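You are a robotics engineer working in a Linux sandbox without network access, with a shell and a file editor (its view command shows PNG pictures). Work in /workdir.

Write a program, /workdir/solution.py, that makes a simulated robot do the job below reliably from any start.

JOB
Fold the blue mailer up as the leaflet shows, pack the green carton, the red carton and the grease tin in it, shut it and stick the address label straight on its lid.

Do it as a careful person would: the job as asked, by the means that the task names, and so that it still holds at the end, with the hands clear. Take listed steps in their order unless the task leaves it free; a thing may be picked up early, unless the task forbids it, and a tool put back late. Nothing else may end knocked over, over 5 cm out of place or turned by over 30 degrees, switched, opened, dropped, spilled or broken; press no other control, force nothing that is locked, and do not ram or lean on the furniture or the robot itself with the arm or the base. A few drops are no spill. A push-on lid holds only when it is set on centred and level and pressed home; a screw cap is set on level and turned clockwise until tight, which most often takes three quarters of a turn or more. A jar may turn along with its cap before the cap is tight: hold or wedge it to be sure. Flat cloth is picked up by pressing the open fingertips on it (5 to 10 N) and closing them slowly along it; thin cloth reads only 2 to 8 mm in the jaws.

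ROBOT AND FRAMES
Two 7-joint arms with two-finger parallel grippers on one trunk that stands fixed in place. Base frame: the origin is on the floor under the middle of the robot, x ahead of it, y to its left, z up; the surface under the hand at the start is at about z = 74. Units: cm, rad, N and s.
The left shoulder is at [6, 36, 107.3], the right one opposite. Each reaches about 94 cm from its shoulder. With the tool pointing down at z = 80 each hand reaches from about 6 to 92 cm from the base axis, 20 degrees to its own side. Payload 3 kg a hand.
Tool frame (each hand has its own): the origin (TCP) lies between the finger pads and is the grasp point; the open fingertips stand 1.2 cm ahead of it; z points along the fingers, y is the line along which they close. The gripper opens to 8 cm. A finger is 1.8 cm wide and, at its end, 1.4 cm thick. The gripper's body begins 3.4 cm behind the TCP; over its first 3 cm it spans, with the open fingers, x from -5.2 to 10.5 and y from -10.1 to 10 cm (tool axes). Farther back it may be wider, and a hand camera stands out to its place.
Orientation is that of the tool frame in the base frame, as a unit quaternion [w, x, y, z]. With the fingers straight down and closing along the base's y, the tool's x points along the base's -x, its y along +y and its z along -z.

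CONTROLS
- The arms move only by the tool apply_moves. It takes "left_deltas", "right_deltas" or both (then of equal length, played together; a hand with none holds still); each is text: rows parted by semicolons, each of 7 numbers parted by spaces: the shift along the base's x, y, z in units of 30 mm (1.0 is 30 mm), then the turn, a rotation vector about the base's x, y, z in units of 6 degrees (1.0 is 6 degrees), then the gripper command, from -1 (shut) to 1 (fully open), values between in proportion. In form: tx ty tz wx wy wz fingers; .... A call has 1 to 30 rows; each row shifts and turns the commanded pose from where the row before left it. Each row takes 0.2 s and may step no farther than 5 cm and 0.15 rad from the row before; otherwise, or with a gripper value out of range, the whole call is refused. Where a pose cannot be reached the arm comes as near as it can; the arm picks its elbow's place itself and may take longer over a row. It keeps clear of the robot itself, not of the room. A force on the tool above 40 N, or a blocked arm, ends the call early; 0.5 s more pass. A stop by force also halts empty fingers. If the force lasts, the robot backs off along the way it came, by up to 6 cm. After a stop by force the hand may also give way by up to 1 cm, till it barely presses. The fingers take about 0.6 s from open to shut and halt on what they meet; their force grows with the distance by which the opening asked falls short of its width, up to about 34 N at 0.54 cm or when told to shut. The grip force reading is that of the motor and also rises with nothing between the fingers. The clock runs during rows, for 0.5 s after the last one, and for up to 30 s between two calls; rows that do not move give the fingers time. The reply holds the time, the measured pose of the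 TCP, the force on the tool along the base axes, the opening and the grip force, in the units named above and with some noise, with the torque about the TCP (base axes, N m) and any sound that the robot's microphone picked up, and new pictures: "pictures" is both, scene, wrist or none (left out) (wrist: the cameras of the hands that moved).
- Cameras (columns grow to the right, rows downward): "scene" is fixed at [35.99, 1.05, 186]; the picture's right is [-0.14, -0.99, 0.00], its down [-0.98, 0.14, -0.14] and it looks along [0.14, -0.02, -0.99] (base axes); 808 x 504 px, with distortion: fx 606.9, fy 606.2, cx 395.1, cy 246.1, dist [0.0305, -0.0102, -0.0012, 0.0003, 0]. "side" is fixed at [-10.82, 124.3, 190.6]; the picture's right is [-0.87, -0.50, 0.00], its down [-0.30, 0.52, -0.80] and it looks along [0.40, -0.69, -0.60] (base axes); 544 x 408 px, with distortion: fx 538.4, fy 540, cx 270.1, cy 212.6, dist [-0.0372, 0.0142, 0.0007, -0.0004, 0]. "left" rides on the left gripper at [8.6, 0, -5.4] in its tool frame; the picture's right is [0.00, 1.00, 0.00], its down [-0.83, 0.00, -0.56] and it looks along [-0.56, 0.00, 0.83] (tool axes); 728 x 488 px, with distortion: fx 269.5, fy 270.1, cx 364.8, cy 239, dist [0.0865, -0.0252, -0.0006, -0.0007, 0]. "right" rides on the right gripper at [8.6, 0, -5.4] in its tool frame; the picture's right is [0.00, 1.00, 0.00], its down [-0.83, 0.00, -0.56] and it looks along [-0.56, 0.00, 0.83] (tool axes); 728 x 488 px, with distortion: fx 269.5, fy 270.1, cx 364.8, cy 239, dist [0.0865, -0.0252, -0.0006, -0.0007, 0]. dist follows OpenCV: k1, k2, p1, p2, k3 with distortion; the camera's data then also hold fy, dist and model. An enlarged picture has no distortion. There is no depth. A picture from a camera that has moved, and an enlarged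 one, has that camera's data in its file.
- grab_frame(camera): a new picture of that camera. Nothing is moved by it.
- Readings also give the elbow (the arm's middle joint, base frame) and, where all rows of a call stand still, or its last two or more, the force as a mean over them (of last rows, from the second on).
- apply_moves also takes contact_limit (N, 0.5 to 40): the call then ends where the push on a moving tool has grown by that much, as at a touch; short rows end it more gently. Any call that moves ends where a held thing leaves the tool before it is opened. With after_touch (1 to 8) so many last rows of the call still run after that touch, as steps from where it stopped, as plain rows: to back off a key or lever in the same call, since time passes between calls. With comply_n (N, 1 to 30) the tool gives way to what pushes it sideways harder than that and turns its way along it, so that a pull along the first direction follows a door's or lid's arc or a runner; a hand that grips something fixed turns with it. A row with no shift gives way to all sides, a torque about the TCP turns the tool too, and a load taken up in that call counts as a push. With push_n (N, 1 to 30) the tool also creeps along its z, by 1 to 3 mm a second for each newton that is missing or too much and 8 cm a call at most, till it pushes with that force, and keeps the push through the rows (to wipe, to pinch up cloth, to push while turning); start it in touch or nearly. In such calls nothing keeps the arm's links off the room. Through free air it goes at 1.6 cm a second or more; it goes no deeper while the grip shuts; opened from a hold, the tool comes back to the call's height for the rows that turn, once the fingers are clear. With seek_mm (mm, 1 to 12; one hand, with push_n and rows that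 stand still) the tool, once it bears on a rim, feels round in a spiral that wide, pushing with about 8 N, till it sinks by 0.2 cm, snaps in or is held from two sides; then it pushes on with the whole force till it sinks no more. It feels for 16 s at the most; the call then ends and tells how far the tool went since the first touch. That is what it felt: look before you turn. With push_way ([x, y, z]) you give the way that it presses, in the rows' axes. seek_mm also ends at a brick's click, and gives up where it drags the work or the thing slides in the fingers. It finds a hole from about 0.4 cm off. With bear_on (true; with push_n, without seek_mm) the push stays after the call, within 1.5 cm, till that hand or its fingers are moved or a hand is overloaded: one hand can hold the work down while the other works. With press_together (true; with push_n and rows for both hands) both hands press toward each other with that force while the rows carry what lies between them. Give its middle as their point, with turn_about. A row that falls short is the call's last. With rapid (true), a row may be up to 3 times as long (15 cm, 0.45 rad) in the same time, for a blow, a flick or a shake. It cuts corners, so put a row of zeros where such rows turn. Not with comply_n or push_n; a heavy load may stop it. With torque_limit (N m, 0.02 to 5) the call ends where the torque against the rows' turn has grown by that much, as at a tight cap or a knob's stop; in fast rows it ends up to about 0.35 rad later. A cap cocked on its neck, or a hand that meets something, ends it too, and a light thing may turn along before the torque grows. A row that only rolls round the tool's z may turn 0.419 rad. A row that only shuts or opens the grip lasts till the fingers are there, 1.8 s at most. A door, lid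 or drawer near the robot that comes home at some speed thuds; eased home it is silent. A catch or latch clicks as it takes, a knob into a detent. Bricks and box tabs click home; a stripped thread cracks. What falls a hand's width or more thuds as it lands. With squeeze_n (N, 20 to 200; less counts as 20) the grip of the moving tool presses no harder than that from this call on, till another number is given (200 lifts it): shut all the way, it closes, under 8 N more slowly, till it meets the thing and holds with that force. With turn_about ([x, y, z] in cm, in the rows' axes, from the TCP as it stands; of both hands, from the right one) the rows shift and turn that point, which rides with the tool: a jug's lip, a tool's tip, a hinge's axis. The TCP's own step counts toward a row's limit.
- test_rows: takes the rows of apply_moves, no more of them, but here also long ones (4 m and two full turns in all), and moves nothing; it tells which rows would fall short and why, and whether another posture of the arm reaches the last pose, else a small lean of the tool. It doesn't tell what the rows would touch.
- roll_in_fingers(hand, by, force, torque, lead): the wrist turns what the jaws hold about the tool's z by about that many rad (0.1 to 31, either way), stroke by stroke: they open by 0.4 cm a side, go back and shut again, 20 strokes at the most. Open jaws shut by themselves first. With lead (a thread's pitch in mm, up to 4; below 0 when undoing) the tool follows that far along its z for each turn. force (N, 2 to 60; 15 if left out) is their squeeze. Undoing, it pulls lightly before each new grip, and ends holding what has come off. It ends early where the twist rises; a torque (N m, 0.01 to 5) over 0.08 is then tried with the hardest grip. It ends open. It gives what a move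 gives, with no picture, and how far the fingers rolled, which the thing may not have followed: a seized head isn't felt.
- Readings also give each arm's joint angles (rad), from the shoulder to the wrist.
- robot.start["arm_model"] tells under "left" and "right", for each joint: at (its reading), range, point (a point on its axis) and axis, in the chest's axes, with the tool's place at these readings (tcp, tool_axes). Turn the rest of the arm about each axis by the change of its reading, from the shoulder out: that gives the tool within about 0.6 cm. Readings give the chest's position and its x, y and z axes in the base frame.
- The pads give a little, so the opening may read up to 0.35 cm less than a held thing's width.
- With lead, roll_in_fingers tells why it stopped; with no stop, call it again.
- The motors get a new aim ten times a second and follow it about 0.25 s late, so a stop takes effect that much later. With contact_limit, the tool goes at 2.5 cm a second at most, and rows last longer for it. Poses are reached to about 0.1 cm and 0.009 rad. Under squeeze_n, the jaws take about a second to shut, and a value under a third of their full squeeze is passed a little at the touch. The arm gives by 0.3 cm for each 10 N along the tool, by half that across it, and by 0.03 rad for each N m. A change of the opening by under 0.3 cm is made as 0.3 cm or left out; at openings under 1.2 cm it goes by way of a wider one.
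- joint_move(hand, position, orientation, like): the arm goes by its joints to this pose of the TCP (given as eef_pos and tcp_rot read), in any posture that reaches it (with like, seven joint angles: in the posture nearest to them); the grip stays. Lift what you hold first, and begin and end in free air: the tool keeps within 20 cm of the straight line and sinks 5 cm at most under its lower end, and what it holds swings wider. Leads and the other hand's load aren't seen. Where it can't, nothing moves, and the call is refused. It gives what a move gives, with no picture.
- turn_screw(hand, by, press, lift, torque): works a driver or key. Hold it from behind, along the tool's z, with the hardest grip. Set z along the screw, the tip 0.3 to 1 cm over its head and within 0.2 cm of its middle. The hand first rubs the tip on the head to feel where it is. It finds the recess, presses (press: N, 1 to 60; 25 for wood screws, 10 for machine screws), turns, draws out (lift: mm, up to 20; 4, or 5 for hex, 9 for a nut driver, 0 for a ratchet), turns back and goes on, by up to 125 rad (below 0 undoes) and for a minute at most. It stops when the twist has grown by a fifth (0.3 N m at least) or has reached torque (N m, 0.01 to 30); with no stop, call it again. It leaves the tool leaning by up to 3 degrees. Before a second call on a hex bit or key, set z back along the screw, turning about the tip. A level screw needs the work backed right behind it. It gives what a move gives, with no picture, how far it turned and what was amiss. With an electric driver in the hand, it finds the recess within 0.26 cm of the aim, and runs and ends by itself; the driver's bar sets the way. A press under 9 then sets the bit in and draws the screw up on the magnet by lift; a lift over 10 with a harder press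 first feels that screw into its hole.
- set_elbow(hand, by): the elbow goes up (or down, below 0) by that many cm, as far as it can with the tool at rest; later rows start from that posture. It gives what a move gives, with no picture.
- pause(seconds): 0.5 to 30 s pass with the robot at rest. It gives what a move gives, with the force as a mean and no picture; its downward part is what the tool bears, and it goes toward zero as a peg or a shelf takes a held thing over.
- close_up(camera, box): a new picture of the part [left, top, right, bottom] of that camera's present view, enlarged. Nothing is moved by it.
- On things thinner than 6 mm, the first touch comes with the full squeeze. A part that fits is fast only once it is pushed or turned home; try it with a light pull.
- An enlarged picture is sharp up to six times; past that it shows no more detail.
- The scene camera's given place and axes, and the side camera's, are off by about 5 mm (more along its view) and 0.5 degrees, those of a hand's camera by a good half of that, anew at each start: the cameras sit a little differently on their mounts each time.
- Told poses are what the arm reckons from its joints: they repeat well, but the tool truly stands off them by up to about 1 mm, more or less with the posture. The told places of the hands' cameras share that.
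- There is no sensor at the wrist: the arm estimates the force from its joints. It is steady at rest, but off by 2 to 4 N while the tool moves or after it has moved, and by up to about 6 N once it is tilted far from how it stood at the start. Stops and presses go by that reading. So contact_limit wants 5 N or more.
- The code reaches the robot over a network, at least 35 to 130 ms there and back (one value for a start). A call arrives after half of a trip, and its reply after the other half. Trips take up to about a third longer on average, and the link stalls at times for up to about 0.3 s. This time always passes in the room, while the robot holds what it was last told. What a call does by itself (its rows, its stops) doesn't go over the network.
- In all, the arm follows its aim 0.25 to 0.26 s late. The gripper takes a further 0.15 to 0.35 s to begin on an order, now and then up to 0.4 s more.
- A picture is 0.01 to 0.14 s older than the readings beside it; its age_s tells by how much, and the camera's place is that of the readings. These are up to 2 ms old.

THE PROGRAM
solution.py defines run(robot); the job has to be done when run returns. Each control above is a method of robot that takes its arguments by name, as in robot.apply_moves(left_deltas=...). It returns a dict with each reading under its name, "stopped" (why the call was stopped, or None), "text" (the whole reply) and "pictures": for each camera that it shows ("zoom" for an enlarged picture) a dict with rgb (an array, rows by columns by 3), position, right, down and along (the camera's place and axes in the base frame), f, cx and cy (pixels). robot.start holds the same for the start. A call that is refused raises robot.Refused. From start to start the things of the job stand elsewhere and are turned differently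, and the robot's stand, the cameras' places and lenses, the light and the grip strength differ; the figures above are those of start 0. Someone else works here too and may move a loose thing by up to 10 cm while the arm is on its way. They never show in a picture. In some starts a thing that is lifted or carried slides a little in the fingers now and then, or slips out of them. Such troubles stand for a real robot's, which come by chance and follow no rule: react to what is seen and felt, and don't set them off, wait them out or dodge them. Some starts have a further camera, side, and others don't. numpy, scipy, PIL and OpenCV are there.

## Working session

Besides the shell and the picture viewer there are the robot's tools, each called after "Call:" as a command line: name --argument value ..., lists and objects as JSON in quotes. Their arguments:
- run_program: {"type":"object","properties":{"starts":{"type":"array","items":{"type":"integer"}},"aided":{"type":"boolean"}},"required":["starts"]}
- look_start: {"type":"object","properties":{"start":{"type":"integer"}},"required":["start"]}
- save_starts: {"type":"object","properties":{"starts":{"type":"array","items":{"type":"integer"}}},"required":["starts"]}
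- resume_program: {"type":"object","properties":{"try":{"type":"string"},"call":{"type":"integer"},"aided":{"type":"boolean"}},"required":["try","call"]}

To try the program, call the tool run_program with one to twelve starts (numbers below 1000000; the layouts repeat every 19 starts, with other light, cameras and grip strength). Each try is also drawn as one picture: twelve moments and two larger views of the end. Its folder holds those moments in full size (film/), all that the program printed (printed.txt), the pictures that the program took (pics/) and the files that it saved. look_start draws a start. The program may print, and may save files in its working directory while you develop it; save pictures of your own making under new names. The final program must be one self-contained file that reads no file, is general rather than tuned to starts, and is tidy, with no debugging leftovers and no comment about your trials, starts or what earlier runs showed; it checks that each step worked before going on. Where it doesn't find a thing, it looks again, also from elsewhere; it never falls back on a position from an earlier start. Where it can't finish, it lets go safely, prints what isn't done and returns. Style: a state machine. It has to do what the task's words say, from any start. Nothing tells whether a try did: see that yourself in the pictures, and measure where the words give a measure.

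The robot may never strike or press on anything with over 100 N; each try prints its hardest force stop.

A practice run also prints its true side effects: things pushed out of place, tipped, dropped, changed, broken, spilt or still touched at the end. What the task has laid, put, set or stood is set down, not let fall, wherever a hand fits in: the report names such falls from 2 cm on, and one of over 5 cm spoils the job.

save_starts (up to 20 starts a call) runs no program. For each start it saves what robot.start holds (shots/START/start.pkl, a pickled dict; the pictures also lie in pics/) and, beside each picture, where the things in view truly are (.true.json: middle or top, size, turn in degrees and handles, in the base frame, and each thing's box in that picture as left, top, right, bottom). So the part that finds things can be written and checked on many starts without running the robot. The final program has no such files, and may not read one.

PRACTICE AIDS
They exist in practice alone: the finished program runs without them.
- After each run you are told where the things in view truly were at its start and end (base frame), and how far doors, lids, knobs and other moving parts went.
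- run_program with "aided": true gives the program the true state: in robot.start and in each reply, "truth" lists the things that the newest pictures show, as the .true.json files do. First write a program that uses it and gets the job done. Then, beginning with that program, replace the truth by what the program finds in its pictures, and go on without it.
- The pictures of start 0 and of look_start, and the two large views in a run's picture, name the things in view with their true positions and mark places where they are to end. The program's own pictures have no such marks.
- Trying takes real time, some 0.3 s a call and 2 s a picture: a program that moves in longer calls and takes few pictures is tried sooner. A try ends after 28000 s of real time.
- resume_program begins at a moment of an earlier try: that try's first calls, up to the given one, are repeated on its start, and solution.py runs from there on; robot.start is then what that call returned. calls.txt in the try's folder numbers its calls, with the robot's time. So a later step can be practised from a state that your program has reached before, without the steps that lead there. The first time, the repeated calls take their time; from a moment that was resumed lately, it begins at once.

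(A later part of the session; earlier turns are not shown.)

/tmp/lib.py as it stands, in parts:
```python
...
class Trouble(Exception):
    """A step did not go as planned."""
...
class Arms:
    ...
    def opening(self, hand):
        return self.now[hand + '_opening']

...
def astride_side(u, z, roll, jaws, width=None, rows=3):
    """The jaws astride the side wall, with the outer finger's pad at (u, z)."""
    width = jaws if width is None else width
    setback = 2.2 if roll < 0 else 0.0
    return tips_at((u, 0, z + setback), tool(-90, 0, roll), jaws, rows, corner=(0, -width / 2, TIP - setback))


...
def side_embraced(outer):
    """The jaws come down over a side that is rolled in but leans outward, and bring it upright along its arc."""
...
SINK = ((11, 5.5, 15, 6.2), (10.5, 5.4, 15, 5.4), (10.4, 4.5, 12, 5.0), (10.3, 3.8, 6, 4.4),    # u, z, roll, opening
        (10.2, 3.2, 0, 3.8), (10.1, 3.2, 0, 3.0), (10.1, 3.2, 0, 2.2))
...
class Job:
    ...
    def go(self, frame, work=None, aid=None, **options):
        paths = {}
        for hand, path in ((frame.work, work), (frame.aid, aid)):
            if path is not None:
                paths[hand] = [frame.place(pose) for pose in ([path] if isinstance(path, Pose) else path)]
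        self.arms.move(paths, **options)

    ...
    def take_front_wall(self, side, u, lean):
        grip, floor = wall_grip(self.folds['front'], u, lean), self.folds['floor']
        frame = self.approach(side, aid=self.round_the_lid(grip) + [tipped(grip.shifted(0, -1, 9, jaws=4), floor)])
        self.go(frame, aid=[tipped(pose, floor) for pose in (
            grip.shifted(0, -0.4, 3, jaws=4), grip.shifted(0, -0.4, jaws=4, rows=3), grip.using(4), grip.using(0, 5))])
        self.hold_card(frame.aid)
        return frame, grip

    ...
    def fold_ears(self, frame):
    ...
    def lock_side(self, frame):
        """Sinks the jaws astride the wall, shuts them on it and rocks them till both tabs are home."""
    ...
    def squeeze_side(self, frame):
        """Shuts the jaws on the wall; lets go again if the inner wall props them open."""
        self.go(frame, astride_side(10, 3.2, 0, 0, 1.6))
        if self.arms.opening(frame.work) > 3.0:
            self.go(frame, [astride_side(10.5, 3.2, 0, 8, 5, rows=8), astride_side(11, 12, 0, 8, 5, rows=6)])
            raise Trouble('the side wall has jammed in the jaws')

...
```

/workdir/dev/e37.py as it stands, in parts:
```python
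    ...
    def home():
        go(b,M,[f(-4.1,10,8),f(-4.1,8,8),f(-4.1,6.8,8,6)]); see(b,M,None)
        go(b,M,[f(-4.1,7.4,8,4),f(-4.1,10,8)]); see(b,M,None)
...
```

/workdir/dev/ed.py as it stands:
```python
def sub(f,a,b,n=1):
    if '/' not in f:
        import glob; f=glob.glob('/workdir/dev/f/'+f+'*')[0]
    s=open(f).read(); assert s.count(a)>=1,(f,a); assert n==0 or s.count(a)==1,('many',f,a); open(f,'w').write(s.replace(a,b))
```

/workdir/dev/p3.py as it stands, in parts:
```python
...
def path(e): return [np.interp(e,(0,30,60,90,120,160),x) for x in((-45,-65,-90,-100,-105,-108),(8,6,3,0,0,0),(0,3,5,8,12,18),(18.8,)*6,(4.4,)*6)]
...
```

```bash
cd /workdir; sed -n '1,3p;149,172p' runs/171_start142/calls.txt | tr '\n' ';'; wc -l runs/171_start142/calls.txt; grep -l "side_embraced\|Ro=[4-7][0-9] \|Lo=[4-7][0-9] " runs/1[0-9][0-9]_start*/log.txt | tail -20; grep -h "Ro=[3-7][0-9][ (]\|Lo=[3-7][0-9][ (]" runs/*/log.txt | cut -c1-170 | tail -30
```

```text
1 3.0 s apply_moves;2 3.1 s grab_frame;3 3.2 s grab_frame;149 363.1 s apply_moves;150 367.8 s apply_moves;151 370.9 s apply_moves;152 372.0 s pause;153 372.1 s grab_frame;154 372.2 s close_up;155 372.4 s grab_frame;156 373.8 s apply_moves;157 377.2 s apply_moves;158 377.3 s close_up;159 377.6 s grab_frame;160 379.5 s apply_moves;161 380.7 s apply_moves;162 383.1 s apply_moves;163 386.1 s apply_moves;164 388.9 s joint_move;165 389.6 s apply_moves;166 389.7 s close_up;167 389.8 s grab_frame;168 389.9 s grab_frame;169 395.0 s apply_moves;170 395.1 s close_up;171 395.2 s grab_frame;172 395.2 s grab_frame;310 runs/171_start142/calls.txt
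runs/115_start27/log.txt
runs/117_start27/log.txt
runs/171_start142/log.txt
      LOOK stand_back:1282<recover:1811 [58.51, 0.82, -98.94] d=4.21 s=0.77 ERR=0.12 Lo=49(51) Lt=56(36) Li=47(72) LF=87(80) LB=99 F=82 B=79 lid=5 | 
      LOOK stand_back:1282<recover:1811 [58.65, 0.63, -97.07] d=3.86 s=0.81 ERR=0.17 Lo=49(51) Lt=55(32) Li=47(72) LF=85 LB=99 F=81 B=79 lid=6 | 
      LOOK stand_back:1282<recover:1811 [59.0, 0.4, -95.71] d=3.80 s=0.78 ERR=0.17 Lo=49(50) Lt=54(32) Li=47(72) LF=82 LB=99 F=80 B=80 lid=6 | 
      LOOK stand_back:1282<recover:1811 [59.13, 1.03, -95.12] d=2.89 s=0.74 ERR=0.11 Lo=48(50) Lt=35(0) Li=40(74) LF=87(80) LB=99 F=83 B=79 lid=6 | 
S a [60.14, 3.12, -90.19] F=83 RF=-8 Lo=47 Lt=40 Li=72 LF=80 LB=82
S b [60.11, 3.04, -90.5] F=83 B=73 RF=-8 Lo=50 Lt=40 Li=72 LF=81 LB=82
S c [60.13, 2.93, -90.86] F=83 B=73 RF=-8 Lo=72 Lt=39 Li=70 LF=86 LB=83
S d [58.22, 1.61, -100.25] F=82 lid=5 tuck=1 RB=-1 Lo=64 Lt=34 Li=78 LF=84 LB=85
      LOOK stand_back:1287<side_wall:1492 [60.15, 2.74, -93.56] d=0.71 s=0.74 ERR=0.13 Lo=48(50) Lt=56(38) Li=55(72) LF=89(82) LB=87 F=84 B=79 lid=1 | 
      LOOK stand_back:1287<side_wall:1492 [60.12, 2.87, -93.94] d=0.81 s=0.73 ERR=0.09 Lo=48(50) Lt=56(38) Li=55(72) LF=89(82) LB=88 F=84 B=79 lid=1 | 
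      LOOK stand_back:1287<side_wall:1492 [60.25, 2.94, -94.35] d=0.96 s=0.72 ERR=0.16 Lo=48(50) Lt=56(38) Li=56(72) LF=99(82) LB=88 F=84 B=79 lid=1 | 
      LOOK stand_back:1287<side_wall:1492 [60.07, 2.9, -93.68] d=0.78 s=0.75 ERR=0.14 Lo=48(49) Lt=58(38) Li=49(72) LF=89(81) LB=100 F=84 B=78 lid=2 | 
      LOOK stand_back:1287<side_wall:1492 [59.84, 2.94, -93.87] d=0.81 s=0.76 ERR=0.11 Lo=47(49) Lt=60(38) Li=51(72) LF=89(82) LB=88 F=84 B=79 lid=1 | 
      LOOK stand_back:1287<side_wall:1492 [59.81, 2.81, -94.24] d=0.87 s=0.75 ERR=0.12 Lo=47(49) Lt=62(38) Li=52(72) LF=89(82) LB=100 F=84 B=79 lid=1 | 
      LOOK stand_back:1287<side_wall:1492 [59.92, 2.91, -94.19] d=0.85 s=0.75 ERR=0.12 Lo=48(49) Lt=56(38) Li=56(72) LF=89(82) LB=88 F=84 B=79 lid=1 | 
      LOOK stand_back:1287<side_wall:1492 [59.91, 2.75, -94.17] d=0.85 s=0.74 ERR=0.09 Lo=48(49) Lt=57(38) Li=56(72) LF=89(82) LB=88 F=84 B=79 lid=1 | 
      LOOK stand_back:1287<side_wall:1492 [60.11, 2.81, -94.26] d=0.89 s=0.73 ERR=0.14 Lo=48(50) Lt=58(38) Li=58(72) LF=89(82) LB=88 F=84 B=79 lid=1 | 
      LOOK stand_back:1287<side_wall:1492 [60.11, 2.8, -94.03] d=0.78 s=0.74 ERR=0.16 Lo=48(49) Lt=56(38) Li=55(72) LF=89(82) LB=100 F=84 B=79 lid=1 | 
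      LOOK stand_back:1287<side_wall:1492 [60.05, 2.82, -93.92] d=0.80 s=0.72 ERR=0.13 Lo=48(49) Lt=57(38) Li=56(72) LF=89(82) LB=88 F=84 B=79 lid=1 | 
      LOOK stand_back:1287<side_wall:1492 [60.05, 2.85, -93.94] d=0.74 s=0.72 ERR=0.12 Lo=48(50) Lt=56(38) Li=55(72) LF=89(82) LB=100 F=84 B=79 lid=1 | 
      LOOK stand_back:1287<side_wall:1492 [59.97, 2.9, -93.4] d=0.67 s=0.74 ERR=0.16 Lo=48(50) Lt=58(38) Li=49(72) LF=88(80) LB=100 F=83 B=78 lid=1 | 
      LOOK stand_back:1287<side_wall:1492 [59.98, 2.81, -92.99] d=0.61 s=0.75 ERR=0.14 Lo=48(50) Lt=57(38) Li=48(72) LF=88(81) LB=100 F=84 B=78 lid=2 | 
      LOOK stand_back:1287<side_wall:1492 [59.98, 2.84, -93.29] d=0.80 s=0.75 ERR=0.10 Lo=48(49) Lt=58(38) Li=49(72) LF=100(82) LB=100 F=84 B=78 lid=1 | 
S c [59.73, 2.56, -92.19] F=81 B=86 RB=-1 Rw=-2 Lo=79 Lt=41 Li=72 LF=87 LB=88
      LOOK stand_back:1433<recover:2048 [59.21, 17.59, -95.85] d=3.51 s=0.82  Ro=49 Rt=54 Ri=59 RF=90 RB=90 F=89 B=90 lid=1 | 
      LOOK stand_back:1433<recover:2048 [57.68, 19.34, -89.32] d=3.41 s=0.80  Ro=49 Rt=52 Ri=63 RF=100 RB=90 F=89 B=90 lid=0 | 
      LOOK stand_back:1433<recover:2048 [57.59, 19.72, -90.4] d=3.92 s=0.79  Ro=46 Rt=57 Ri=61 RF=100 RB=89 F=89 B=90 lid=1 | 
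      LOOK stand_back:1433<recover:2048 [57.67, 19.93, -90.17] d=3.98 s=0.79  Ro=49 Rt=57 Ri=61 RF=90 RB=89 F=89 B=90 lid=0 | 
      LOOK stand_back:1433<recover:2048 [57.64, 20.16, -90.31] d=4.30 s=0.80  Ro=49 Rt=56 Ri=60 RF=90 RB=89 F=89 B=90 lid=0 | 
      LOOK stand_back:1433<recover:2048 [57.67, 20.4, -90.48] d=4.54 s=0.78  Ro=46 Rt=58 Ri=62 RF=90 RB=89 F=90 B=89 lid=0 | 
```

```bash
cd /workdir; for r in runs/11[4-9]_start27 runs/12[0-3]_start27; do [ -d $r ] && echo $r $(wc -l < $r/calls.txt) $(grep -c . $r/log.txt) $(grep "^== " $r/log.txt | head -8 | tr '\n' ' '); done; grep -v "^STATE\|^CAL" runs/117_start27/log.txt | cut -c1-170 | head -30; grep -n "pause" runs/117_start27/calls.txt | head -20 | tr '\n' ';'
```

```text
runs/114_start27 145 27
runs/115_start27 150 11
runs/116_start27 568 399 == side_wall call 1 == side_wall call 32 == side_wall call 62 == side_wall call 91 == side_wall call 121 == side_wall call 150 == side_wall call 181 == side_wall call 210
runs/117_start27 165 15
runs/118_start27 171 19
S a [59.89, 2.79, -93.8] F=83 B=86 lid=7 tuck=1 Ro=1 RF=-8 RB=-1 Rw=-3
#5 t=317  | l e0.10 F0,4,1 o5.57 el25,24 
#6 t=318  | l e0.05 F0,4,0 o5.57 el25,23 
S b [59.82, 2.62, -92.71] F=82 B=86 RB=-1 Rw=-2 Lo=80 Lt=41 Li=72 LF=87 LB=88
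#10 t=321  | l e0.06 F2,4,0 o5.38 el25,23 
S c [59.73, 2.56, -92.19] F=81 B=86 RB=-1 Rw=-2 Lo=79 Lt=41 Li=72 LF=87 LB=88
#14 t=323  | l e0.21 F0,2,4 o5.38 el25,22 
S d [59.73, 2.56, -92.12] F=82 B=86 RB=-1 Rw=-2 Lo=83 Lt=33 Li=87 LF=92 LB=88
#18 t=326  | l e0.05 F0,3,1 o5.38 el25,18 
S e [59.77, 2.55, -92.34] F=84 B=86 RB=-1 Rw=-2 Lo=86 Lt=45 Li=95 LF=89 LB=89
#22 t=330  | l e0.07 F1,2,0 o2.24 el25,19 
S f [60.03, 2.65, -92.83] F=84 B=87 RB=-1 Rw=-2 Lo=90 Lt=55 Li=113 LF=90 LB=90
#26 t=332  | l e0.10 F-2,0,0 o0.87 el25,19 
S g [60.17, 2.53, -92.01] F=84 B=88 lid=5 RB=-1 Rw=-1 Lo=90 Lt=64 Li=116 LF=90
28:28 65.2 s pause;58:58 127.1 s pause;68:68 172.2 s pause;89:89 214.3 s pause;92:92 228.7 s pause;119:119 283.5 s pause;136:136 309.5 s pause;
```

```bash
cd /workdir/dev; cat > /tmp/e2.py <<'EOF'
import sys; sys.path.insert(0,'/workdir/dev')
from ed import sub
sub('60', '''        frame, grip = self.take_front_wall(self.side, -5.5, 15 if first else 21)
''', '''        rolled_in = outer >= 76 or outer >= 30 and roll_in >= 80
        u, lean = (-5.5, 15) if first else (-7.5, 25) if rolled_in else (-5.5, 21)
        frame, grip = self.take_front_wall(self.side, u, lean)
''')
sub('60', '''        if outer < 30:
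            self.fold_ears(frame)
''', '''        sink = [astride_side(*leg) for leg in SINK]
        if outer < 30:
            self.fold_ears(frame)
''')
sub('60', '''        elif roll_in < 80 and outer < 76:                       # it has sprung back half way
''', '''        elif not rolled_in:                                     # it has sprung back half way
''')
sub('60', '''        else:
            onward = side_embraced(outer)
''', '''        elif first:
            onward = side_embraced(outer)
        else:                                                   # the box would slide away from a lone hand
            self.go(frame, side_embraced(outer) + sink[:4])
            onward, sink = [], sink[4:]
''')
sub('60', '''        self.lock_side(frame)
''', '''        for pose in sink:                                       # call by call, so that the jaws keep up
            self.go(frame, pose)
        self.lock_side(frame)
''')
sub('60', '''        """Sinks the jaws astride the wall, shuts them on it and rocks them till both tabs are home."""
        for leg in SINK:                                        # call by call, so that the jaws keep up
            self.go(frame, astride_side(*leg))
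        self.squeeze_side(frame)
''', '''        """Shuts the jaws that stand astride the wall, and rocks them till both tabs are home."""
        self.go(frame, astride_side(10, 3.2, 0, 0, 1.6))
        if self.arms.opening(frame.work) > 3.0:
            self.go(frame, [astride_side(10.5, 3.2, 0, 8, 5, rows=8), astride_side(11, 12, 0, 8, 5, rows=6)])
            raise Trouble('the inner wall props the jaws open')
''')
sub('60', '''    def squeeze_side(self, frame):
        """Shuts the jaws on the wall; lets go again if the inner wall props them open."""
        self.go(frame, astride_side(10, 3.2, 0, 0, 1.6))
        if self.arms.opening(frame.work) > 3.0:
            self.go(frame, [astride_side(10.5, 3.2, 0, 8, 5, rows=8), astride_side(11, 12, 0, 8, 5, rows=6)])
            raise Trouble('the side wall has jammed in the jaws')

''', '')
EOF
python3 /tmp/e2.py; cd ..; python3 dev/res.py runs/171_start142 16 STOP=pick
```

```text
side_wall 16 [59.21, 17.59, -95.85]
```

Call:
resume_program --try "runs/171_start142" --call 168

```text
start 142: the program ran to its end; ended at 507 s after 74 calls; force stops 0; side effects: none; picture: runs/172_start142/film.png
truly, at the start (base frame, cm): blue mailer middle [46.0, 3.1, 74.1], turned -100.0 degrees; green carton middle [55.3, 35.2, 75.6], turned -85.0 degrees; blue mailer inside top [46.4, 3.0, 74.3], turned -100.0 degrees; red carton middle [47.5, 34.5, 75.6], turned -85.0 degrees; grease tin middle [39.9, 33.9, 75.6], turned -85.0 degrees; address label middle [47.0, -31.1, 81.5], turned -101.0 degrees; blue mailer right back ear middle [52.8, -10.3, 74.1], turned to 0.0 degrees (shut 90.0, open 0.0); blue mailer right outer wall middle [43.8, -10.0, 74.1], turned to -0.0 degrees (shut 90.0, open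 0.0); order board middle [47.3, 34.5, 74.4], turned -85.0 degrees; blue mailer right wall top middle [43.1, -13.8, 74.1], turned to 0.0 degrees (shut 90.0, open 0.0); blue mailer right lid wing middle [61.9, -11.1, 74.1], turned to 0.0 degrees (shut 90.0, open 0.0); blue mailer right inner wall middle [42.5, -17.4, 74.1], turned to 0.0 degrees (shut 90.0, open 0.0); label feeder middle [51.2, -31.9, 77.7], turned -101.0 degrees; blue mailer back wall middle [55.0, 1.5, 74.1], turned to -0.0 degrees (shut 90.0, open 0.0); blue mailer left inner wall middle [49.5, 23.6, 74.1], turned to 0.0 degrees (shut 90.0, open 0.0); blue mailer lid middle [63.8, 0.0, 74.1], turned to -0.0 degrees (shut 90.0, open 0.0)
truly, at the end (base frame, cm): blue mailer middle [57.0, 0.1, 74.1], turned -90.0 degrees; green carton middle [55.3, 35.2, 75.6], turned -85.0 degrees; blue mailer inside top [57.4, 0.1, 74.3], turned -90.0 degrees; red carton middle [47.5, 34.5, 75.6], turned -85.0 degrees; grease tin middle [39.9, 33.9, 75.6], turned -85.0 degrees; address label middle [47.0, -31.1, 81.5], turned -101.0 degrees; label feeder middle [51.2, -31.9, 77.7], turned -101.0 degrees; blue mailer left lid wing middle [62.7, 11.4, 86.5], turned to 0.0 degrees (shut 90.0, open 0.0); blue mailer right lid wing middle [62.8, -11.1, 86.5], turned to 1.2 degrees (shut 90.0, open 0.0); order board middle [47.3, 34.5, 74.4], turned -85.0 degrees; orange towel middle [64.8, 56.0, 75.9], its own corners [[61.8, 51.2, 74.3], [56.2, 59.6, 74.3], [59.7, 60.9, 78.0], [77.1, 47.5, 74.3]], 36% lying open; teal swim shirt middle [68.7, -57.9, 77.2], its own corners (two of the hem, then the upper outer ends) [[76.6, -57.5, 74.1], [69.4, -58.3, 74.1], [63.8, -48.1, 74.1], [74.2, -65.6, 74.1]], the middle of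 its top edge [60.3, -55.7, 74.5], 21% lying open; blue mailer left wall top middle [57.0, 9.6, 81.1], turned to 80.6 degrees (shut 90.0, open 0.0); blue mailer right wall top middle [57.1, -9.4, 81.1], turned to 78.6 degrees (shut 90.0, open 0.0); blue mailer tuck flap middle [62.7, 0.2, 95.1], turned to 1.0 degrees (shut 90.0, open 0.0); blue mailer left outer wall middle [57.0, 10.0, 77.6], turned to 89.7 degrees (shut 90.0, open 0.0)
truly, parts that move: blue mailer right back ear turns from 90 (shut) to 0 (open) degrees: 0 at the start, 0 to 89.5 on the way, 86 at the end; blue mailer right outer wall turns from 90 (shut) to 0 (open) degrees: -0 at the start, -0 to 90.3 on the way, 89.7 at the end; blue mailer right wall top turns from 90 (shut) to 0 (open) degrees: 0 at the start, 0 to 88.2 on the way, 78.6 at the end; blue mailer right lid wing turns from 90 (shut) to 0 (open) degrees: 0 at the start, 0 to 1.4 on the way, 1.2 at the end; blue mailer right inner wall turns from 90 (shut) to 0 (open) degrees: 0 at the start, 0 to 127.2 on the way, 100.6 at the end; blue mailer back wall turns from 90 (shut) to 0 (open) degrees: -0 at the start, -0 to 89.5 on the way, 89.5 at the end; blue mailer left inner wall turns from 90 (shut) to 0 (open) degrees: 0 at the start, 0 to 98.9 on the way, 98.7 at the end; blue mailer lid turns from 90 (shut) to 0 (open) degrees: -0 at the start, -0 to 0.8 on the way, 0.4 at the end
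Not done: pack the green carton, pack the red carton, pack the grease tin, shut the lid, stick the label
```

```bash
cd /workdir; grep -v "^STATE\|^CAL" runs/172_start142/log.txt | cut -c1-200 | head -62
```

```text
== side_wall call 1
#2 t=393 approach:1439 | l e0.07 F0,1,0 o3.98 el18,31 
      LOOK approach:1440<take_front_wall:1460<side_wall:1620 [59.26, 17.55, -95.92] d=0.07 s=0.76  | 
#6 t=397 take_front_wall:1461 | l e0.04 F0,-1,-2 o0.27 el24,26 
#7 t=399 carry:1487 | l e0.09 F0,-1,-4 o0.27 el23,27 
#8 t=400 carry:1490 | l e0.07 F2,-1,-2 o0.27 el22,27 
#9 t=402 carry:1493 | l e0.06 F2,0,-2 o0.27 el23,26 
#10 t=403 carry:1498 | l e0.05 F2,0,-1 o0.27 el23,26 
      LOOK side_wall:1622 [57.44, 16.13, -89.64] d=0.28 s=0.72  | 
#14 t=410 side_wall:1637 | r e0.09 F-3,0,-1 o5.58 el26,-20 
#15 t=415 side_wall:1637 | r e0.06 F-3,1,0 o4.49 el25,-16 
#16 t=416 leave_front_wall:1467 | l e0.04 F-1,-1,-1 o3.47 el23,26 
#17 t=419 leave_front_wall:1470 | l e0.08 F1,1,-1 o3.98 el7,40 
#18 t=420 side_wall:1644 | r e0.09 F-2,0,2 o3.78 el25,-15 
#19 t=422 side_wall:1644 | r e0.05 F-2,0,1 o3.12 el25,-15 
#20 t=423 side_wall:1644 | r e0.05 F-2,0,0 o2.22 el25,-15 
#21 t=425 lock_side:1692 | r e0.08 F-2,0,0 o0.90 el25,-15 
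#22 t=426 lock_side:1697 | r e0.03 F-1,1,-2 o0.90 el25,-16 
#23 t=430 lock_side:1700 | r e0.24 F-2,1,3 o1.25 el24,-13 
#24 t=431 lock_side:1703 | r e0.05 F-1,2,-1 o3.16 el24,-12 
#25 t=434 lock_side:1704 | r e0.04 F-2,1,-2 o4.45 el15,-28 
#26 t=437 stand_back:1431 | l e0.05 F1,0,1 o3.98 el12,38 | r e0.05 F-2,3,-2 o4.45 el12,-38 
      LOOK stand_back:1433<side_wall:1648 [57.53, 15.97, -89.2] d=0.26 s=0.80  Ro=87 Rt=82 Ri=87 RF=89 RB=90 F=89 B=90 lid=-0 | 
== side_wall call 29
#30 t=440 approach:1439 | l e0.13 F0,0,0 o3.98 el16,31 
      LOOK approach:1440<take_front_wall:1460<side_wall:1620 [57.55, 15.97, -89.23] d=0.03 s=0.75  | 
#34 t=444 take_front_wall:1461 | l e0.07 F0,-2,0 o0.27 el23,25 
#35 t=446 carry:1487 | l e0.08 F0,0,-1 o0.27 el21,26 
#36 t=446 carry:1490 | l e0.08 F0,1,-1 o0.27 el22,26 
#37 t=449 carry:1493 | l e0.02 F0,-2,-2 o0.27 el23,26 
#38 t=450 carry:1498 | l e0.04 F0,-2,-2 o0.27 el23,26 
      LOOK side_wall:1622 [57.44, 16.21, -89.73] d=0.24 s=0.74  | 
#42 t=457 side_wall:1637 | r e0.07 F-4,2,1 o5.54 el22,-15 
#43 t=461 side_wall:1637 | r e0.08 F-2,1,-1 o4.37 el22,-13 
#44 t=462 leave_front_wall:1467 | l e0.03 F0,-1,-3 o3.47 el23,26 
#45 t=465 leave_front_wall:1470 | l e0.04 F2,-1,0 o3.98 el7,41 
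#46 t=466 side_wall:1644 | r e0.06 F-3,1,-2 o3.74 el22,-11 
#47 t=467 side_wall:1644 | r e0.05 F-2,0,-2 o2.96 el22,-12 
#48 t=468 side_wall:1644 | r e0.03 F-1,-1,0 o2.15 el22,-12 
#49 t=470 lock_side:1692 | r e0.05 F-2,0,0 o0.94 el22,-12 
#50 t=471 lock_side:1697 | r e0.05 F-4,2,0 o0.94 el22,-12 
#51 t=474 lock_side:1700 | r e0.24 F-4,1,3 o1.25 el21,-10  heard: click, click
#52 t=476 lock_side:1703 | r e0.07 F-5,2,-1 o3.16 el21,-10 
#53 t=478 lock_side:1704 | r e0.10 F-2,1,-3 o4.45 el14,-26 
#54 t=481 stand_back:1431 | l e0.06 F1,-1,0 o3.98 el12,38 | r e0.04 F-5,1,-2 o4.45 el11,-40 
#55 t=484 joint_move | r e0.09 F-2,0,0 o4.45 el12,-37 
   posture right [ 1.05 -0.14 -1.17  2.12  0.28  1.14 -1.82] [-0.01 -0.05 -0.15  2.12  0.4   1.18 -1.91]
      LOOK stand_back:1433<side_wall:1648 [57.38, 16.08, -89.56] d=0.17 s=0.83  Ro=86 Rt=82 Ri=87 RF=89 RB=90 F=89 B=90 lid=-0 | 
== side_wall call 58
== centre call 58
#59 t=487 approach:1439 | l e0.11 F-2,-2,-1 o3.39 el15,31 
      LOOK approach:1440<anchor:1479<move_box:1718<centre:1711 [57.4, 16.09, -89.58] d=0.02 s=0.72  | 
#63 t=492 anchor:1480 | l e0.05 F0,-1,0 o0.27 el23,26 
#64 t=493 carry:1487 | l e0.09 F-1,0,0 o0.27 el22,27 
#65 t=496 carry:1490 | l e0.05 F-3,0,-1 o0.27 el21,21 
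#66 t=498 carry:1493 | l e0.09 F-1,-2,0 o0.27 el22,20 
#67 t=499 carry:1498 | l e0.07 F-1,-2,0 o0.27 el22,20 
#68 t=503 move_box:1720 | l e0.06 F-1,-2,-1 o3.35 el9,35 
#69 t=505 stand_back:1431 | l e0.13 F0,-1,-2 o3.35 el12,39 | r e0.07 F-2,1,-3 o4.45 el12,-37 
      LOOK stand_back:1433<move_box:1721<centre:1711 [56.99, 0.01, -89.52] d=0.08 s=0.78  lid=-0 | 
== centre call 72
== pick call 72
```

```bash
cd /workdir/dev; python3 - <<'EOF'
from ed import sub
sub('60','self.squeezes >= 2 and roll_in > 150','self.squeezes >= 3 and roll_in > 150')
EOF
./mk.sh 90_dev.py 91_truth.py; awk 'length>120' f/[0-6]*.py
```

```text
(no output)
```

Call:
run_program --starts '[145,146,147,148,149,150,151,152,153,154,155,156]'

```text
start 145: the program ran to its end; ended at 740 s after 398 calls; force stops 0; side effects: none; picture: runs/173_start145/film.png
truly, at the start (base frame, cm): blue mailer middle [55.1, -4.8, 74.1], turned -95.0 degrees; green carton middle [49.8, 25.7, 75.6], turned 96.0 degrees; blue mailer inside top [55.5, -4.8, 74.3], turned -95.0 degrees; red carton middle [57.5, 26.5, 75.6], turned 96.0 degrees; grease tin middle [65.1, 27.2, 75.6], turned 96.0 degrees; address label middle [56.4, -44.8, 81.5], turned -79.0 degrees; blue mailer right outer wall middle [53.9, -18.0, 74.1], turned to -0.0 degrees (shut 90.0, open 0.0); blue mailer right wall top middle [53.6, -21.8, 74.1], turned to 0.0 degrees (shut 90.0, open 0.0); blue mailer right front ear middle [45.1, -16.0, 74.1], turned to -0.0 degrees (shut 90.0, open 0.0); blue mailer right inner wall middle [53.3, -25.5, 74.1], turned to 0.0 degrees (shut 90.0, open 0.0); blue mailer right back ear middle [63.0, -17.5, 74.1], turned to 0.0 degrees (shut 90.0, open 0.0); blue mailer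 front wall middle [46.0, -4.0, 74.1], turned to 0.0 degrees (shut 90.0, open 0.0); order board middle [57.7, 26.5, 74.4], turned 96.0 degrees; blue mailer back wall middle [64.2, -5.6, 74.1], turned to -0.0 degrees (shut 90.0, open 0.0); orange towel middle [74.8, 46.0, 75.9], its own corners [[71.8, 41.2, 74.3], [66.2, 49.6, 74.3], [69.7, 50.9, 78.0], [87.1, 37.5, 74.3]], 36% lying open; blue mailer right lid wing middle [72.1, -17.6, 74.1], turned to 0.0 degrees (shut 90.0, open 0.0)
truly, at the end (base frame, cm): blue mailer middle [58.2, -3.1, 74.1], turned -87.0 degrees; green carton middle [59.2, -6.0, 75.1], turned -177.0 degrees; blue mailer inside top [58.6, -3.1, 74.3], turned -87.0 degrees; red carton middle [58.8, -0.1, 75.1], turned -177.0 degrees; grease tin middle [58.0, -3.1, 76.7], turned -81.0 degrees; address label middle [58.5, -5.2, 81.0], turned -87.0 degrees; label feeder middle [60.6, -44.0, 77.7], turned -79.0 degrees; order board middle [57.7, 26.5, 74.4], turned 96.0 degrees; blue mailer right wall top middle [58.7, -12.6, 81.1], turned to 81.9 degrees (shut 90.0, open 0.0); orange towel middle [74.8, 46.0, 75.9], its own corners [[71.8, 41.2, 74.3], [66.2, 49.6, 74.3], [69.7, 50.9, 78.0], [87.1, 37.5, 74.3]], 36% lying open; blue mailer right outer wall middle [58.7, -13.0, 77.6], turned to 89.7 degrees (shut 90.0, open 0.0); blue mailer right front ear middle [55.6, -12.8, 77.5], turned to 89.5 degrees (shut 90.0, open 0.0); blue mailer right lid wing middle [58.8, -11.7, 78.3], turned to 93.0 degrees (shut 90.0, open 0.0); blue mailer right inner wall middle [58.7, -12.2, 77.8], turned to 97.5 degrees (shut 90.0, open 0.0); blue mailer right back ear middle [61.8, -12.4, 77.4], turned to 89.5 degrees (shut 90.0, open 0.0); blue mailer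 left wall top middle [57.7, 6.4, 81.1], turned to 84.5 degrees (shut 90.0, open 0.0)
truly, parts that move: blue mailer right outer wall turns from 90 (shut) to 0 (open) degrees: -0 at the start, -0 to 90.3 on the way, 89.7 at the end; blue mailer right wall top turns from 90 (shut) to 0 (open) degrees: 0 at the start, 0 to 98.2 on the way, 81.9 at the end; blue mailer right front ear turns from 90 (shut) to 0 (open) degrees: -0 at the start, -27.2 to 132.9 on the way, 89.5 at the end; blue mailer right inner wall turns from 90 (shut) to 0 (open) degrees: 0 at the start, 0 to 104.1 on the way, 97.5 at the end; blue mailer right back ear turns from 90 (shut) to 0 (open) degrees: 0 at the start, -1.2 to 147.7 on the way, 89.5 at the end; blue mailer front wall turns from 90 (shut) to 0 (open) degrees: 0 at the start, 0 to 146.3 on the way, 89.4 at the end; blue mailer back wall turns from 90 (shut) to 0 (open) degrees: -0 at the start, -0 to 91.1 on the way, 91 at the end; blue mailer right lid wing turns from 90 (shut) to 0 (open) degrees: 0 at the start, 0 to 160 on the way, 93 at the end

start 146: the program ran to its end; ended at 738 s after 404 calls; force stops 0; side effects: none; picture: runs/173_start146/film.png
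truly, at the start (base frame, cm): blue mailer middle [52.3, -2.0, 74.1], turned -116.0 degrees; green carton middle [54.5, 28.7, 75.6], turned 83.0 degrees; blue mailer inside top [52.7, -2.2, 74.3], turned -116.0 degrees; red carton middle [62.3, 27.8, 75.6], turned 83.0 degrees; grease tin middle [69.8, 27.0, 75.6], turned 83.0 degrees; address label middle [54.0, -44.9, 81.5], turned -76.0 degrees; order board middle [62.5, 27.8, 74.4], turned 83.0 degrees; blue mailer left inner wall middle [61.3, 16.7, 74.1], turned to 0.0 degrees (shut 90.0, open 0.0); blue mailer left front ear middle [49.4, 12.7, 74.1], turned to -0.0 degrees (shut 90.0, open 0.0); blue mailer left wall top middle [59.7, 13.4, 74.1], turned to 0.0 degrees (shut 90.0, open 0.0); blue mailer right lid wing middle [63.7, -20.0, 74.1], turned to 0.0 degrees (shut 90.0, open 0.0); blue mailer left outer wall middle [58.1, 10.0, 74.1], turned to -0.0 degrees (shut 90.0, open 0.0); blue mailer right back ear middle [55.2, -16.7, 74.1], turned to 0.0 degrees (shut 90.0, open 0.0); blue mailer lid middle [68.6, -9.9, 74.1], turned to -0.0 degrees (shut 90.0, open 0.0); blue mailer back wall middle [60.5, -6.0, 74.1], turned to -0.0 degrees (shut 90.0, open 0.0); blue mailer tuck flap middle [76.3, -13.6, 74.1], turned to -0.0 degrees (shut 90.0, open 0.0)
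truly, at the end (base frame, cm): blue mailer middle [56.6, -0.8, 74.1], turned -87.0 degrees; green carton middle [57.4, -3.9, 75.1], turned -177.0 degrees; blue mailer inside top [57.0, -0.8, 74.3], turned -87.0 degrees; red carton middle [57.2, 2.1, 75.1], turned -177.0 degrees; grease tin middle [56.1, -1.0, 76.7], turned -93.0 degrees; address label middle [57.0, -2.9, 81.0], turned -87.0 degrees; label feeder middle [58.1, -43.9, 77.7], turned -76.0 degrees; order board middle [62.5, 27.8, 74.4], turned 83.0 degrees; orange towel middle [74.8, 46.0, 75.9], its own corners [[71.8, 41.2, 74.3], [66.2, 49.6, 74.3], [69.7, 50.9, 78.0], [87.1, 37.5, 74.3]], 36% lying open; blue mailer right wall top middle [57.2, -10.3, 81.1], turned to 82.6 degrees (shut 90.0, open 0.0); blue mailer left wall top middle [56.0, 8.7, 81.1], turned to 81.9 degrees (shut 90.0, open 0.0); blue mailer right outer wall middle [57.2, -10.7, 77.6], turned to 89.6 degrees (shut 90.0, open 0.0); blue mailer right front ear middle [54.0, -10.5, 77.5], turned to 89.5 degrees (shut 90.0, open 0.0); blue mailer right inner wall middle [57.2, -9.9, 77.7], turned to 96.8 degrees (shut 90.0, open 0.0); blue mailer right lid wing middle [57.3, -9.4, 78.3], turned to 92.4 degrees (shut 90.0, open 0.0); blue mailer right back ear middle [60.3, -10.1, 77.4], turned to 89.5 degrees (shut 90.0, open 0.0)
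truly, parts that move: blue mailer left inner wall turns from 90 (shut) to 0 (open) degrees: 0 at the start, 0 to 110.1 on the way, 97.6 at the end; blue mailer left front ear turns from 90 (shut) to 0 (open) degrees: -0 at the start, -27.9 to 132.2 on the way, 89.5 at the end; blue mailer left wall top turns from 90 (shut) to 0 (open) degrees: 0 at the start, -0.6 to 98.1 on the way, 81.9 at the end; blue mailer right lid wing turns from 90 (shut) to 0 (open) degrees: 0 at the start, 0 to 158.3 on the way, 92.4 at the end; blue mailer left outer wall turns from 90 (shut) to 0 (open) degrees: -0 at the start, -0 to 90.4 on the way, 89.7 at the end; blue mailer right back ear turns from 90 (shut) to 0 (open) degrees: 0 at the start, -1.2 to 143.9 on the way, 89.5 at the end; blue mailer lid turns from 90 (shut) to 0 (open) degrees: -0 at the start, -2.3 to 91.5 on the way, 91.5 at the end; blue mailer back wall turns from 90 (shut) to 0 (open) degrees: -0 at the start, -0.1 to 91.1 on the way, 90.9 at the end

start 147: the program ran to its end; ended at 801 s after 440 calls; force stops 0; side effects: none; picture: runs/173_start147/film.png
truly, at the start (base frame, cm): blue mailer middle [51.8, -2.1, 74.1], turned -97.0 degrees; green carton middle [53.8, 49.3, 75.6], turned -32.0 degrees; blue mailer inside top [52.2, -2.1, 74.3], turned -97.0 degrees; red carton middle [49.6, 42.7, 75.6], turned -32.0 degrees; grease tin middle [45.6, 36.3, 75.6], turned -32.0 degrees; address label middle [59.1, -28.8, 81.5], turned -100.0 degrees; blue mailer right outer wall middle [50.3, -15.3, 74.1], turned to -0.0 degrees (shut 90.0, open 0.0); blue mailer right back ear middle [59.3, -15.0, 74.1], turned to 0.0 degrees (shut 90.0, open 0.0); blue mailer right wall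 top middle [49.9, -19.0, 74.1], turned to 0.0 degrees (shut 90.0, open 0.0); blue mailer right inner wall middle [49.4, -22.7, 74.1], turned to 0.0 degrees (shut 90.0, open 0.0); blue mailer back wall middle [60.9, -3.1, 74.1], turned to -0.0 degrees (shut 90.0, open 0.0); blue mailer right front ear middle [41.5, -13.0, 74.1], turned to -0.0 degrees (shut 90.0, open 0.0); label feeder middle [63.3, -29.5, 77.7], turned -100.0 degrees; blue mailer right lid wing middle [68.4, -15.3, 74.1], turned to 0.0 degrees (shut 90.0, open 0.0); blue mailer front wall middle [42.8, -1.0, 74.1], turned to 0.0 degrees (shut 90.0, open 0.0); blue mailer lid middle [69.7, -4.1, 74.1], turned to -0.0 degrees (shut 90.0, open 0.0)
truly, at the end (base frame, cm): blue mailer middle [56.6, -0.1, 74.1], turned -90.0 degrees; green carton middle [57.2, -3.1, 75.1], turned -1.0 degrees; blue mailer inside top [57.0, -0.1, 74.3], turned -90.0 degrees; red carton middle [57.3, 3.0, 75.1], turned 0.0 degrees; grease tin middle [56.3, -0.1, 76.7], turned 147.0 degrees; address label middle [56.8, -2.2, 81.0], turned -90.0 degrees; label feeder middle [63.3, -29.5, 77.7], turned -100.0 degrees; order board middle [49.5, 42.6, 74.4], turned -32.0 degrees; teal swim shirt middle [73.7, -52.9, 77.2], its own corners (two of the hem, then the upper outer ends) [[81.6, -52.4, 74.1], [74.4, -53.3, 74.1], [68.8, -43.1, 74.1], [79.2, -60.6, 74.1]], the middle of its top edge [65.3, -50.7, 74.5], 21% lying open; blue mailer right wall top middle [56.5, -9.6, 81.1], turned to 82.1 degrees (shut 90.0, open 0.0); blue mailer left wall top middle [56.7, 9.5, 81.1], turned to 83.2 degrees (shut 90.0, open 0.0); orange towel middle [69.7, 61.0, 75.9], its own corners [[66.8, 56.2, 74.3], [61.1, 64.6, 74.3],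 [64.7, 65.9, 78.0], [82.1, 52.6, 74.3]], 36% lying open; blue mailer right outer wall middle [56.5, -9.9, 77.6], turned to 89.7 degrees (shut 90.0, open 0.0); blue mailer left outer wall middle [56.7, 9.8, 77.6], turned to 89.6 degrees (shut 90.0, open 0.0); blue mailer right back ear middle [59.6, -9.6, 77.4], turned to 89.5 degrees (shut 90.0, open 0.0); blue mailer right lid wing middle [56.7, -8.7, 78.3], turned to 91.4 degrees (shut 90.0, open 0.0)
truly, parts that move: blue mailer right outer wall turns from 90 (shut) to 0 (open) degrees: -0 at the start, -0 to 90.4 on the way, 89.7 at the end; blue mailer right back ear turns from 90 (shut) to 0 (open) degrees: 0 at the start, -1.2 to 143.2 on the way, 89.5 at the end; blue mailer right wall top turns from 90 (shut) to 0 (open) degrees: 0 at the start, 0 to 98 on the way, 82.1 at the end; blue mailer right inner wall turns from 90 (shut) to 0 (open) degrees: 0 at the start, 0 to 106.6 on the way, 97.2 at the end; blue mailer back wall turns from 90 (shut) to 0 (open) degrees: -0 at the start, -0.1 to 91.1 on the way, 90.9 at the end; blue mailer right front ear turns from 90 (shut) to 0 (open) degrees: -0 at the start, -25.1 to 133.6 on the way, 89.5 at the end; blue mailer right lid wing turns from 90 (shut) to 0 (open) degrees: 0 at the start, 0 to 157.2 on the way, 91.4 at the end; blue mailer front wall turns from 90 (shut) to 0 (open) degrees: 0 at the start, 0 to 145.6 on the way, 89.4 at the end
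take_up: the grease tin has slipped out of the left hand

start 148: the program ran to its end; ended at 722 s after 389 calls; force stops 0; side effects: none; picture: runs/173_start148/film.png
truly, at the start (base frame, cm): blue mailer middle [58.1, -2.9, 74.1], turned -80.0 degrees; green carton middle [55.6, 26.8, 75.6], turned 177.0 degrees; blue mailer inside top [58.5, -2.9, 74.3], turned -80.0 degrees; red carton middle [56.0, 34.6, 75.6], turned 177.0 degrees; grease tin middle [56.4, 42.1, 75.6], turned 177.0 degrees; address label middle [64.0, -36.2, 81.5], turned -88.0 degrees; blue mailer right front ear middle [51.4, -16.3, 74.1], turned to -0.0 degrees (shut 90.0, open 0.0); blue mailer front wall middle [49.2, -4.5, 74.1], turned to 0.0 degrees (shut 90.0, open 0.0); blue mailer right outer wall middle [60.4, -16.0, 74.1], turned to -0.0 degrees (shut 90.0, open 0.0); blue mailer right wall top middle [61.1, -19.8, 74.1], turned to 0.0 degrees (shut 90.0, open 0.0); blue mailer right inner wall middle [61.7, -23.4, 74.1], turned to 0.0 degrees (shut 90.0, open 0.0); blue mailer right back ear middle [69.0, -13.2, 74.1], turned to 0.0 degrees (shut 90.0, open 0.0); order board middle [56.0, 34.8, 74.4], turned 177.0 degrees; blue mailer back wall middle [67.1, -1.4, 74.1], turned to -0.0 degrees (shut 90.0, open 0.0); blue mailer left front ear middle [47.2, 7.3, 74.1], turned to -0.0 degrees (shut 90.0, open 0.0); blue mailer left outer wall middle [55.8, 10.1, 74.1], turned to -0.0 degrees (shut 90.0, open 0.0)
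truly, at the end (base frame, cm): blue mailer middle [57.1, -0.3, 74.1], turned -91.0 degrees; green carton middle [57.7, -3.2, 75.1], turned 179.0 degrees; blue mailer inside top [57.5, -0.3, 74.3], turned -91.0 degrees; red carton middle [57.8, 2.7, 75.1], turned 179.0 degrees; grease tin middle [57.1, -0.3, 76.7], turned -4.0 degrees; address label middle [57.2, -2.1, 81.0], turned -90.0 degrees; label feeder middle [68.3, -36.1, 77.7], turned -88.0 degrees; order board middle [56.0, 34.8, 74.4], turned 177.0 degrees; orange towel middle [74.7, 51.0, 75.9], its own corners [[71.8, 46.2, 74.3], [66.1, 54.6, 74.3], [69.7, 55.9, 78.0], [87.1, 42.6, 74.3]], 36% lying open; blue mailer right wall top middle [57.0, -9.8, 81.1], turned to 88.1 degrees (shut 90.0, open 0.0); blue mailer left wall top middle [57.2, 9.3, 81.0], turned to 90.7 degrees (shut 90.0, open 0.0); blue mailer right outer wall middle [57.0, -10.1, 77.6], turned to 89.6 degrees (shut 90.0, open 0.0); blue mailer left outer wall middle [57.2, 9.6, 77.6], turned to 89.6 degrees (shut 90.0, open 0.0); blue mailer right lid wing middle [57.2, -8.9, 78.3], turned to 91.2 degrees (shut 90.0, open 0.0); blue mailer right back ear middle [60.1, -9.8, 77.4], turned to 89.5 degrees (shut 90.0, open 0.0); blue mailer right inner wall middle [57.0, -9.4, 77.7], turned to 91.3 degrees (shut 90.0, open 0.0)
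truly, parts that move: blue mailer right front ear turns from 90 (shut) to 0 (open) degrees: -0 at the start, -24.4 to 134 on the way, 89.5 at the end; blue mailer front wall turns from 90 (shut) to 0 (open) degrees: 0 at the start, 0 to 145.3 on the way, 89.4 at the end; blue mailer right outer wall turns from 90 (shut) to 0 (open) degrees: -0 at the start, -0 to 90.4 on the way, 89.6 at the end; blue mailer right wall top turns from 90 (shut) to 0 (open) degrees: 0 at the start, 0 to 96.8 on the way, 88.1 at the end; blue mailer right inner wall turns from 90 (shut) to 0 (open) degrees: 0 at the start, 0 to 109.3 on the way, 91.3 at the end; blue mailer right back ear turns from 90 (shut) to 0 (open) degrees: 0 at the start, -1.2 to 144.1 on the way, 89.5 at the end; blue mailer back wall turns from 90 (shut) to 0 (open) degrees: -0 at the start, -0 to 91.1 on the way, 90.9 at the end; blue mailer left front ear turns from 90 (shut) to 0 (open) degrees: -0 at the start, -24.4 to 131.5 on the way, 89.5 at the end

start 149: the program ran to its end; ended at 864 s after 491 calls; force stops 0; side effects: none; picture: runs/173_start149/film.png
truly, at the start (base frame, cm): blue mailer middle [47.3, 5.6, 74.1], turned -108.0 degrees; green carton middle [65.5, 34.0, 75.6], turned -110.0 degrees; blue mailer inside top [47.7, 5.4, 74.3], turned -108.0 degrees; red carton middle [58.2, 36.7, 75.6], turned -110.0 degrees; grease tin middle [51.1, 39.4, 75.6], turned -110.0 degrees; address label middle [53.1, -34.6, 81.5], turned -90.0 degrees; blue mailer right back ear middle [52.1, -8.6, 74.1], turned to 0.0 degrees (shut 90.0, open 0.0); blue mailer right lid wing middle [61.0, -10.7, 74.1], turned to 0.0 degrees (shut 90.0, open 0.0); blue mailer right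 outer wall middle [43.2, -7.1, 74.1], turned to -0.0 degrees (shut 90.0, open 0.0); blue mailer right wall top middle [42.0, -10.7, 74.1], turned to 0.0 degrees (shut 90.0, open 0.0); blue mailer right inner wall middle [40.9, -14.2, 74.1], turned to 0.0 degrees (shut 90.0, open 0.0); blue mailer back wall middle [56.0, 2.7, 74.1], turned to -0.0 degrees (shut 90.0, open 0.0); blue mailer left front ear middle [42.5, 19.8, 74.1], turned to -0.0 degrees (shut 90.0, open 0.0); blue mailer left inner wall middle [53.8, 25.3, 74.1], turned to 0.0 degrees (shut 90.0, open 0.0); blue mailer left wall top middle [52.6, 21.8, 74.1], turned to 0.0 degrees (shut 90.0, open 0.0); blue mailer lid middle [64.5, 0.0, 74.1], turned to -0.0 degrees (shut 90.0, open 0.0)
truly, at the end (base frame, cm): blue mailer middle [56.5, -0.1, 74.1], turned -89.0 degrees; green carton middle [57.2, -3.1, 75.1], turned -180.0 degrees; blue mailer inside top [56.9, -0.1, 74.3], turned -89.0 degrees; red carton middle [57.2, 2.8, 75.1], turned -180.0 degrees; grease tin middle [56.4, -0.2, 76.7], turned 69.0 degrees; address label middle [56.8, -2.1, 81.0], turned -88.0 degrees; label feeder middle [57.3, -34.6, 77.7], turned -90.0 degrees; order board middle [58.0, 36.8, 74.4], turned -110.0 degrees; orange towel middle [69.7, 56.0, 75.9], its own corners [[66.8, 51.2, 74.3], [61.1, 59.6, 74.3], [64.7, 60.9, 78.0], [82.1, 47.6, 74.3]], 36% lying open; blue mailer right wall top middle [56.6, -9.6, 81.1], turned to 81.3 degrees (shut 90.0, open 0.0); blue mailer left wall top middle [56.4, 9.4, 81.1], turned to 81.8 degrees (shut 90.0, open 0.0); teal swim shirt middle [73.7, -57.9, 77.2], its own corners (two of the hem, then the upper outer ends) [[81.6, -57.4, 74.1], [74.4, -58.3, 74.1], [68.8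, -48.1, 74.1], [79.2, -65.6, 74.1]], the middle of its top edge [65.3, -55.7, 74.5], 21% lying open; blue mailer right outer wall middle [56.6, -10.0, 77.6], turned to 89.7 degrees (shut 90.0, open 0.0); blue mailer left outer wall middle [56.4, 9.7, 77.6], turned to 89.7 degrees (shut 90.0, open 0.0); blue mailer right inner wall middle [56.6, -9.3, 77.8], turned to 98.0 degrees (shut 90.0, open 0.0); blue mailer right lid wing middle [56.8, -8.7, 78.3], turned to 92.2 degrees (shut 90.0, open 0.0)
truly, parts that move: blue mailer right back ear turns from 90 (shut) to 0 (open) degrees: 0 at the start, -1.2 to 145 on the way, 89.5 at the end; blue mailer right lid wing turns from 90 (shut) to 0 (open) degrees: 0 at the start, 0 to 158.1 on the way, 92.2 at the end; blue mailer right outer wall turns from 90 (shut) to 0 (open) degrees: -0 at the start, -0 to 90.4 on the way, 89.7 at the end; blue mailer right wall top turns from 90 (shut) to 0 (open) degrees: 0 at the start, 0 to 98.7 on the way, 81.3 at the end; blue mailer right inner wall turns from 90 (shut) to 0 (open) degrees: 0 at the start, 0 to 107.1 on the way, 98 at the end; blue mailer back wall turns from 90 (shut) to 0 (open) degrees: -0 at the start, -0 to 91.1 on the way, 91 at the end; blue mailer left front ear turns from 90 (shut) to 0 (open) degrees: -0 at the start, -20.9 to 132 on the way, 89.5 at the end; blue mailer left inner wall turns from 90 (shut) to 0 (open) degrees: 0 at the start, 0 to 108.4 on the way, 97.5 at the end
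place: the green carton has slipped out of the left hand
place: the green carton has slipped out of the left hand
place: the green carton has slipped out of the left hand

start 150: the program ran to its end; ended at 721 s after 398 calls; force stops 0; side effects: none; picture: runs/173_start150/film.png
truly, at the start (base frame, cm): blue mailer middle [46.3, 6.4, 74.1], turned -72.0 degrees; green carton middle [61.0, 40.8, 75.6], turned -96.0 degrees; blue mailer inside top [46.6, 6.5, 74.3], turned -72.0 degrees; red carton middle [53.3, 41.6, 75.6], turned -96.0 degrees; grease tin middle [45.7, 42.4, 75.6], turned -96.0 degrees; address label middle [50.1, -26.1, 81.5], turned -121.0 degrees; blue mailer left inner wall middle [40.0, 26.2, 74.1], turned to 0.0 degrees (shut 90.0, open 0.0); blue mailer left wall top middle [41.1, 22.7, 74.1], turned to 0.0 degrees (shut 90.0, open 0.0); blue mailer left outer wall middle [42.2, 19.0, 74.1], turned to -0.0 degrees (shut 90.0, open 0.0); blue mailer left back ear middle [51.2, 20.5, 74.1], turned to 0.0 degrees (shut 90.0, open 0.0); order board middle [53.1, 41.6, 74.4], turned -96.0 degrees; blue mailer left front ear middle [34.1, 15.1, 74.1], turned to -0.0 degrees (shut 90.0, open 0.0); blue mailer left lid wing middle [60.0, 22.5, 74.1], turned to 0.0 degrees (shut 90.0, open 0.0); blue mailer right back ear middle [58.4, -2.4, 74.1], turned to 0.0 degrees (shut 90.0, open 0.0); blue mailer right outer wall middle [50.3, -6.3, 74.1], turned to -0.0 degrees (shut 90.0, open 0.0); blue mailer right wall top middle [51.4, -9.9, 74.1], turned to 0.0 degrees (shut 90.0, open 0.0)
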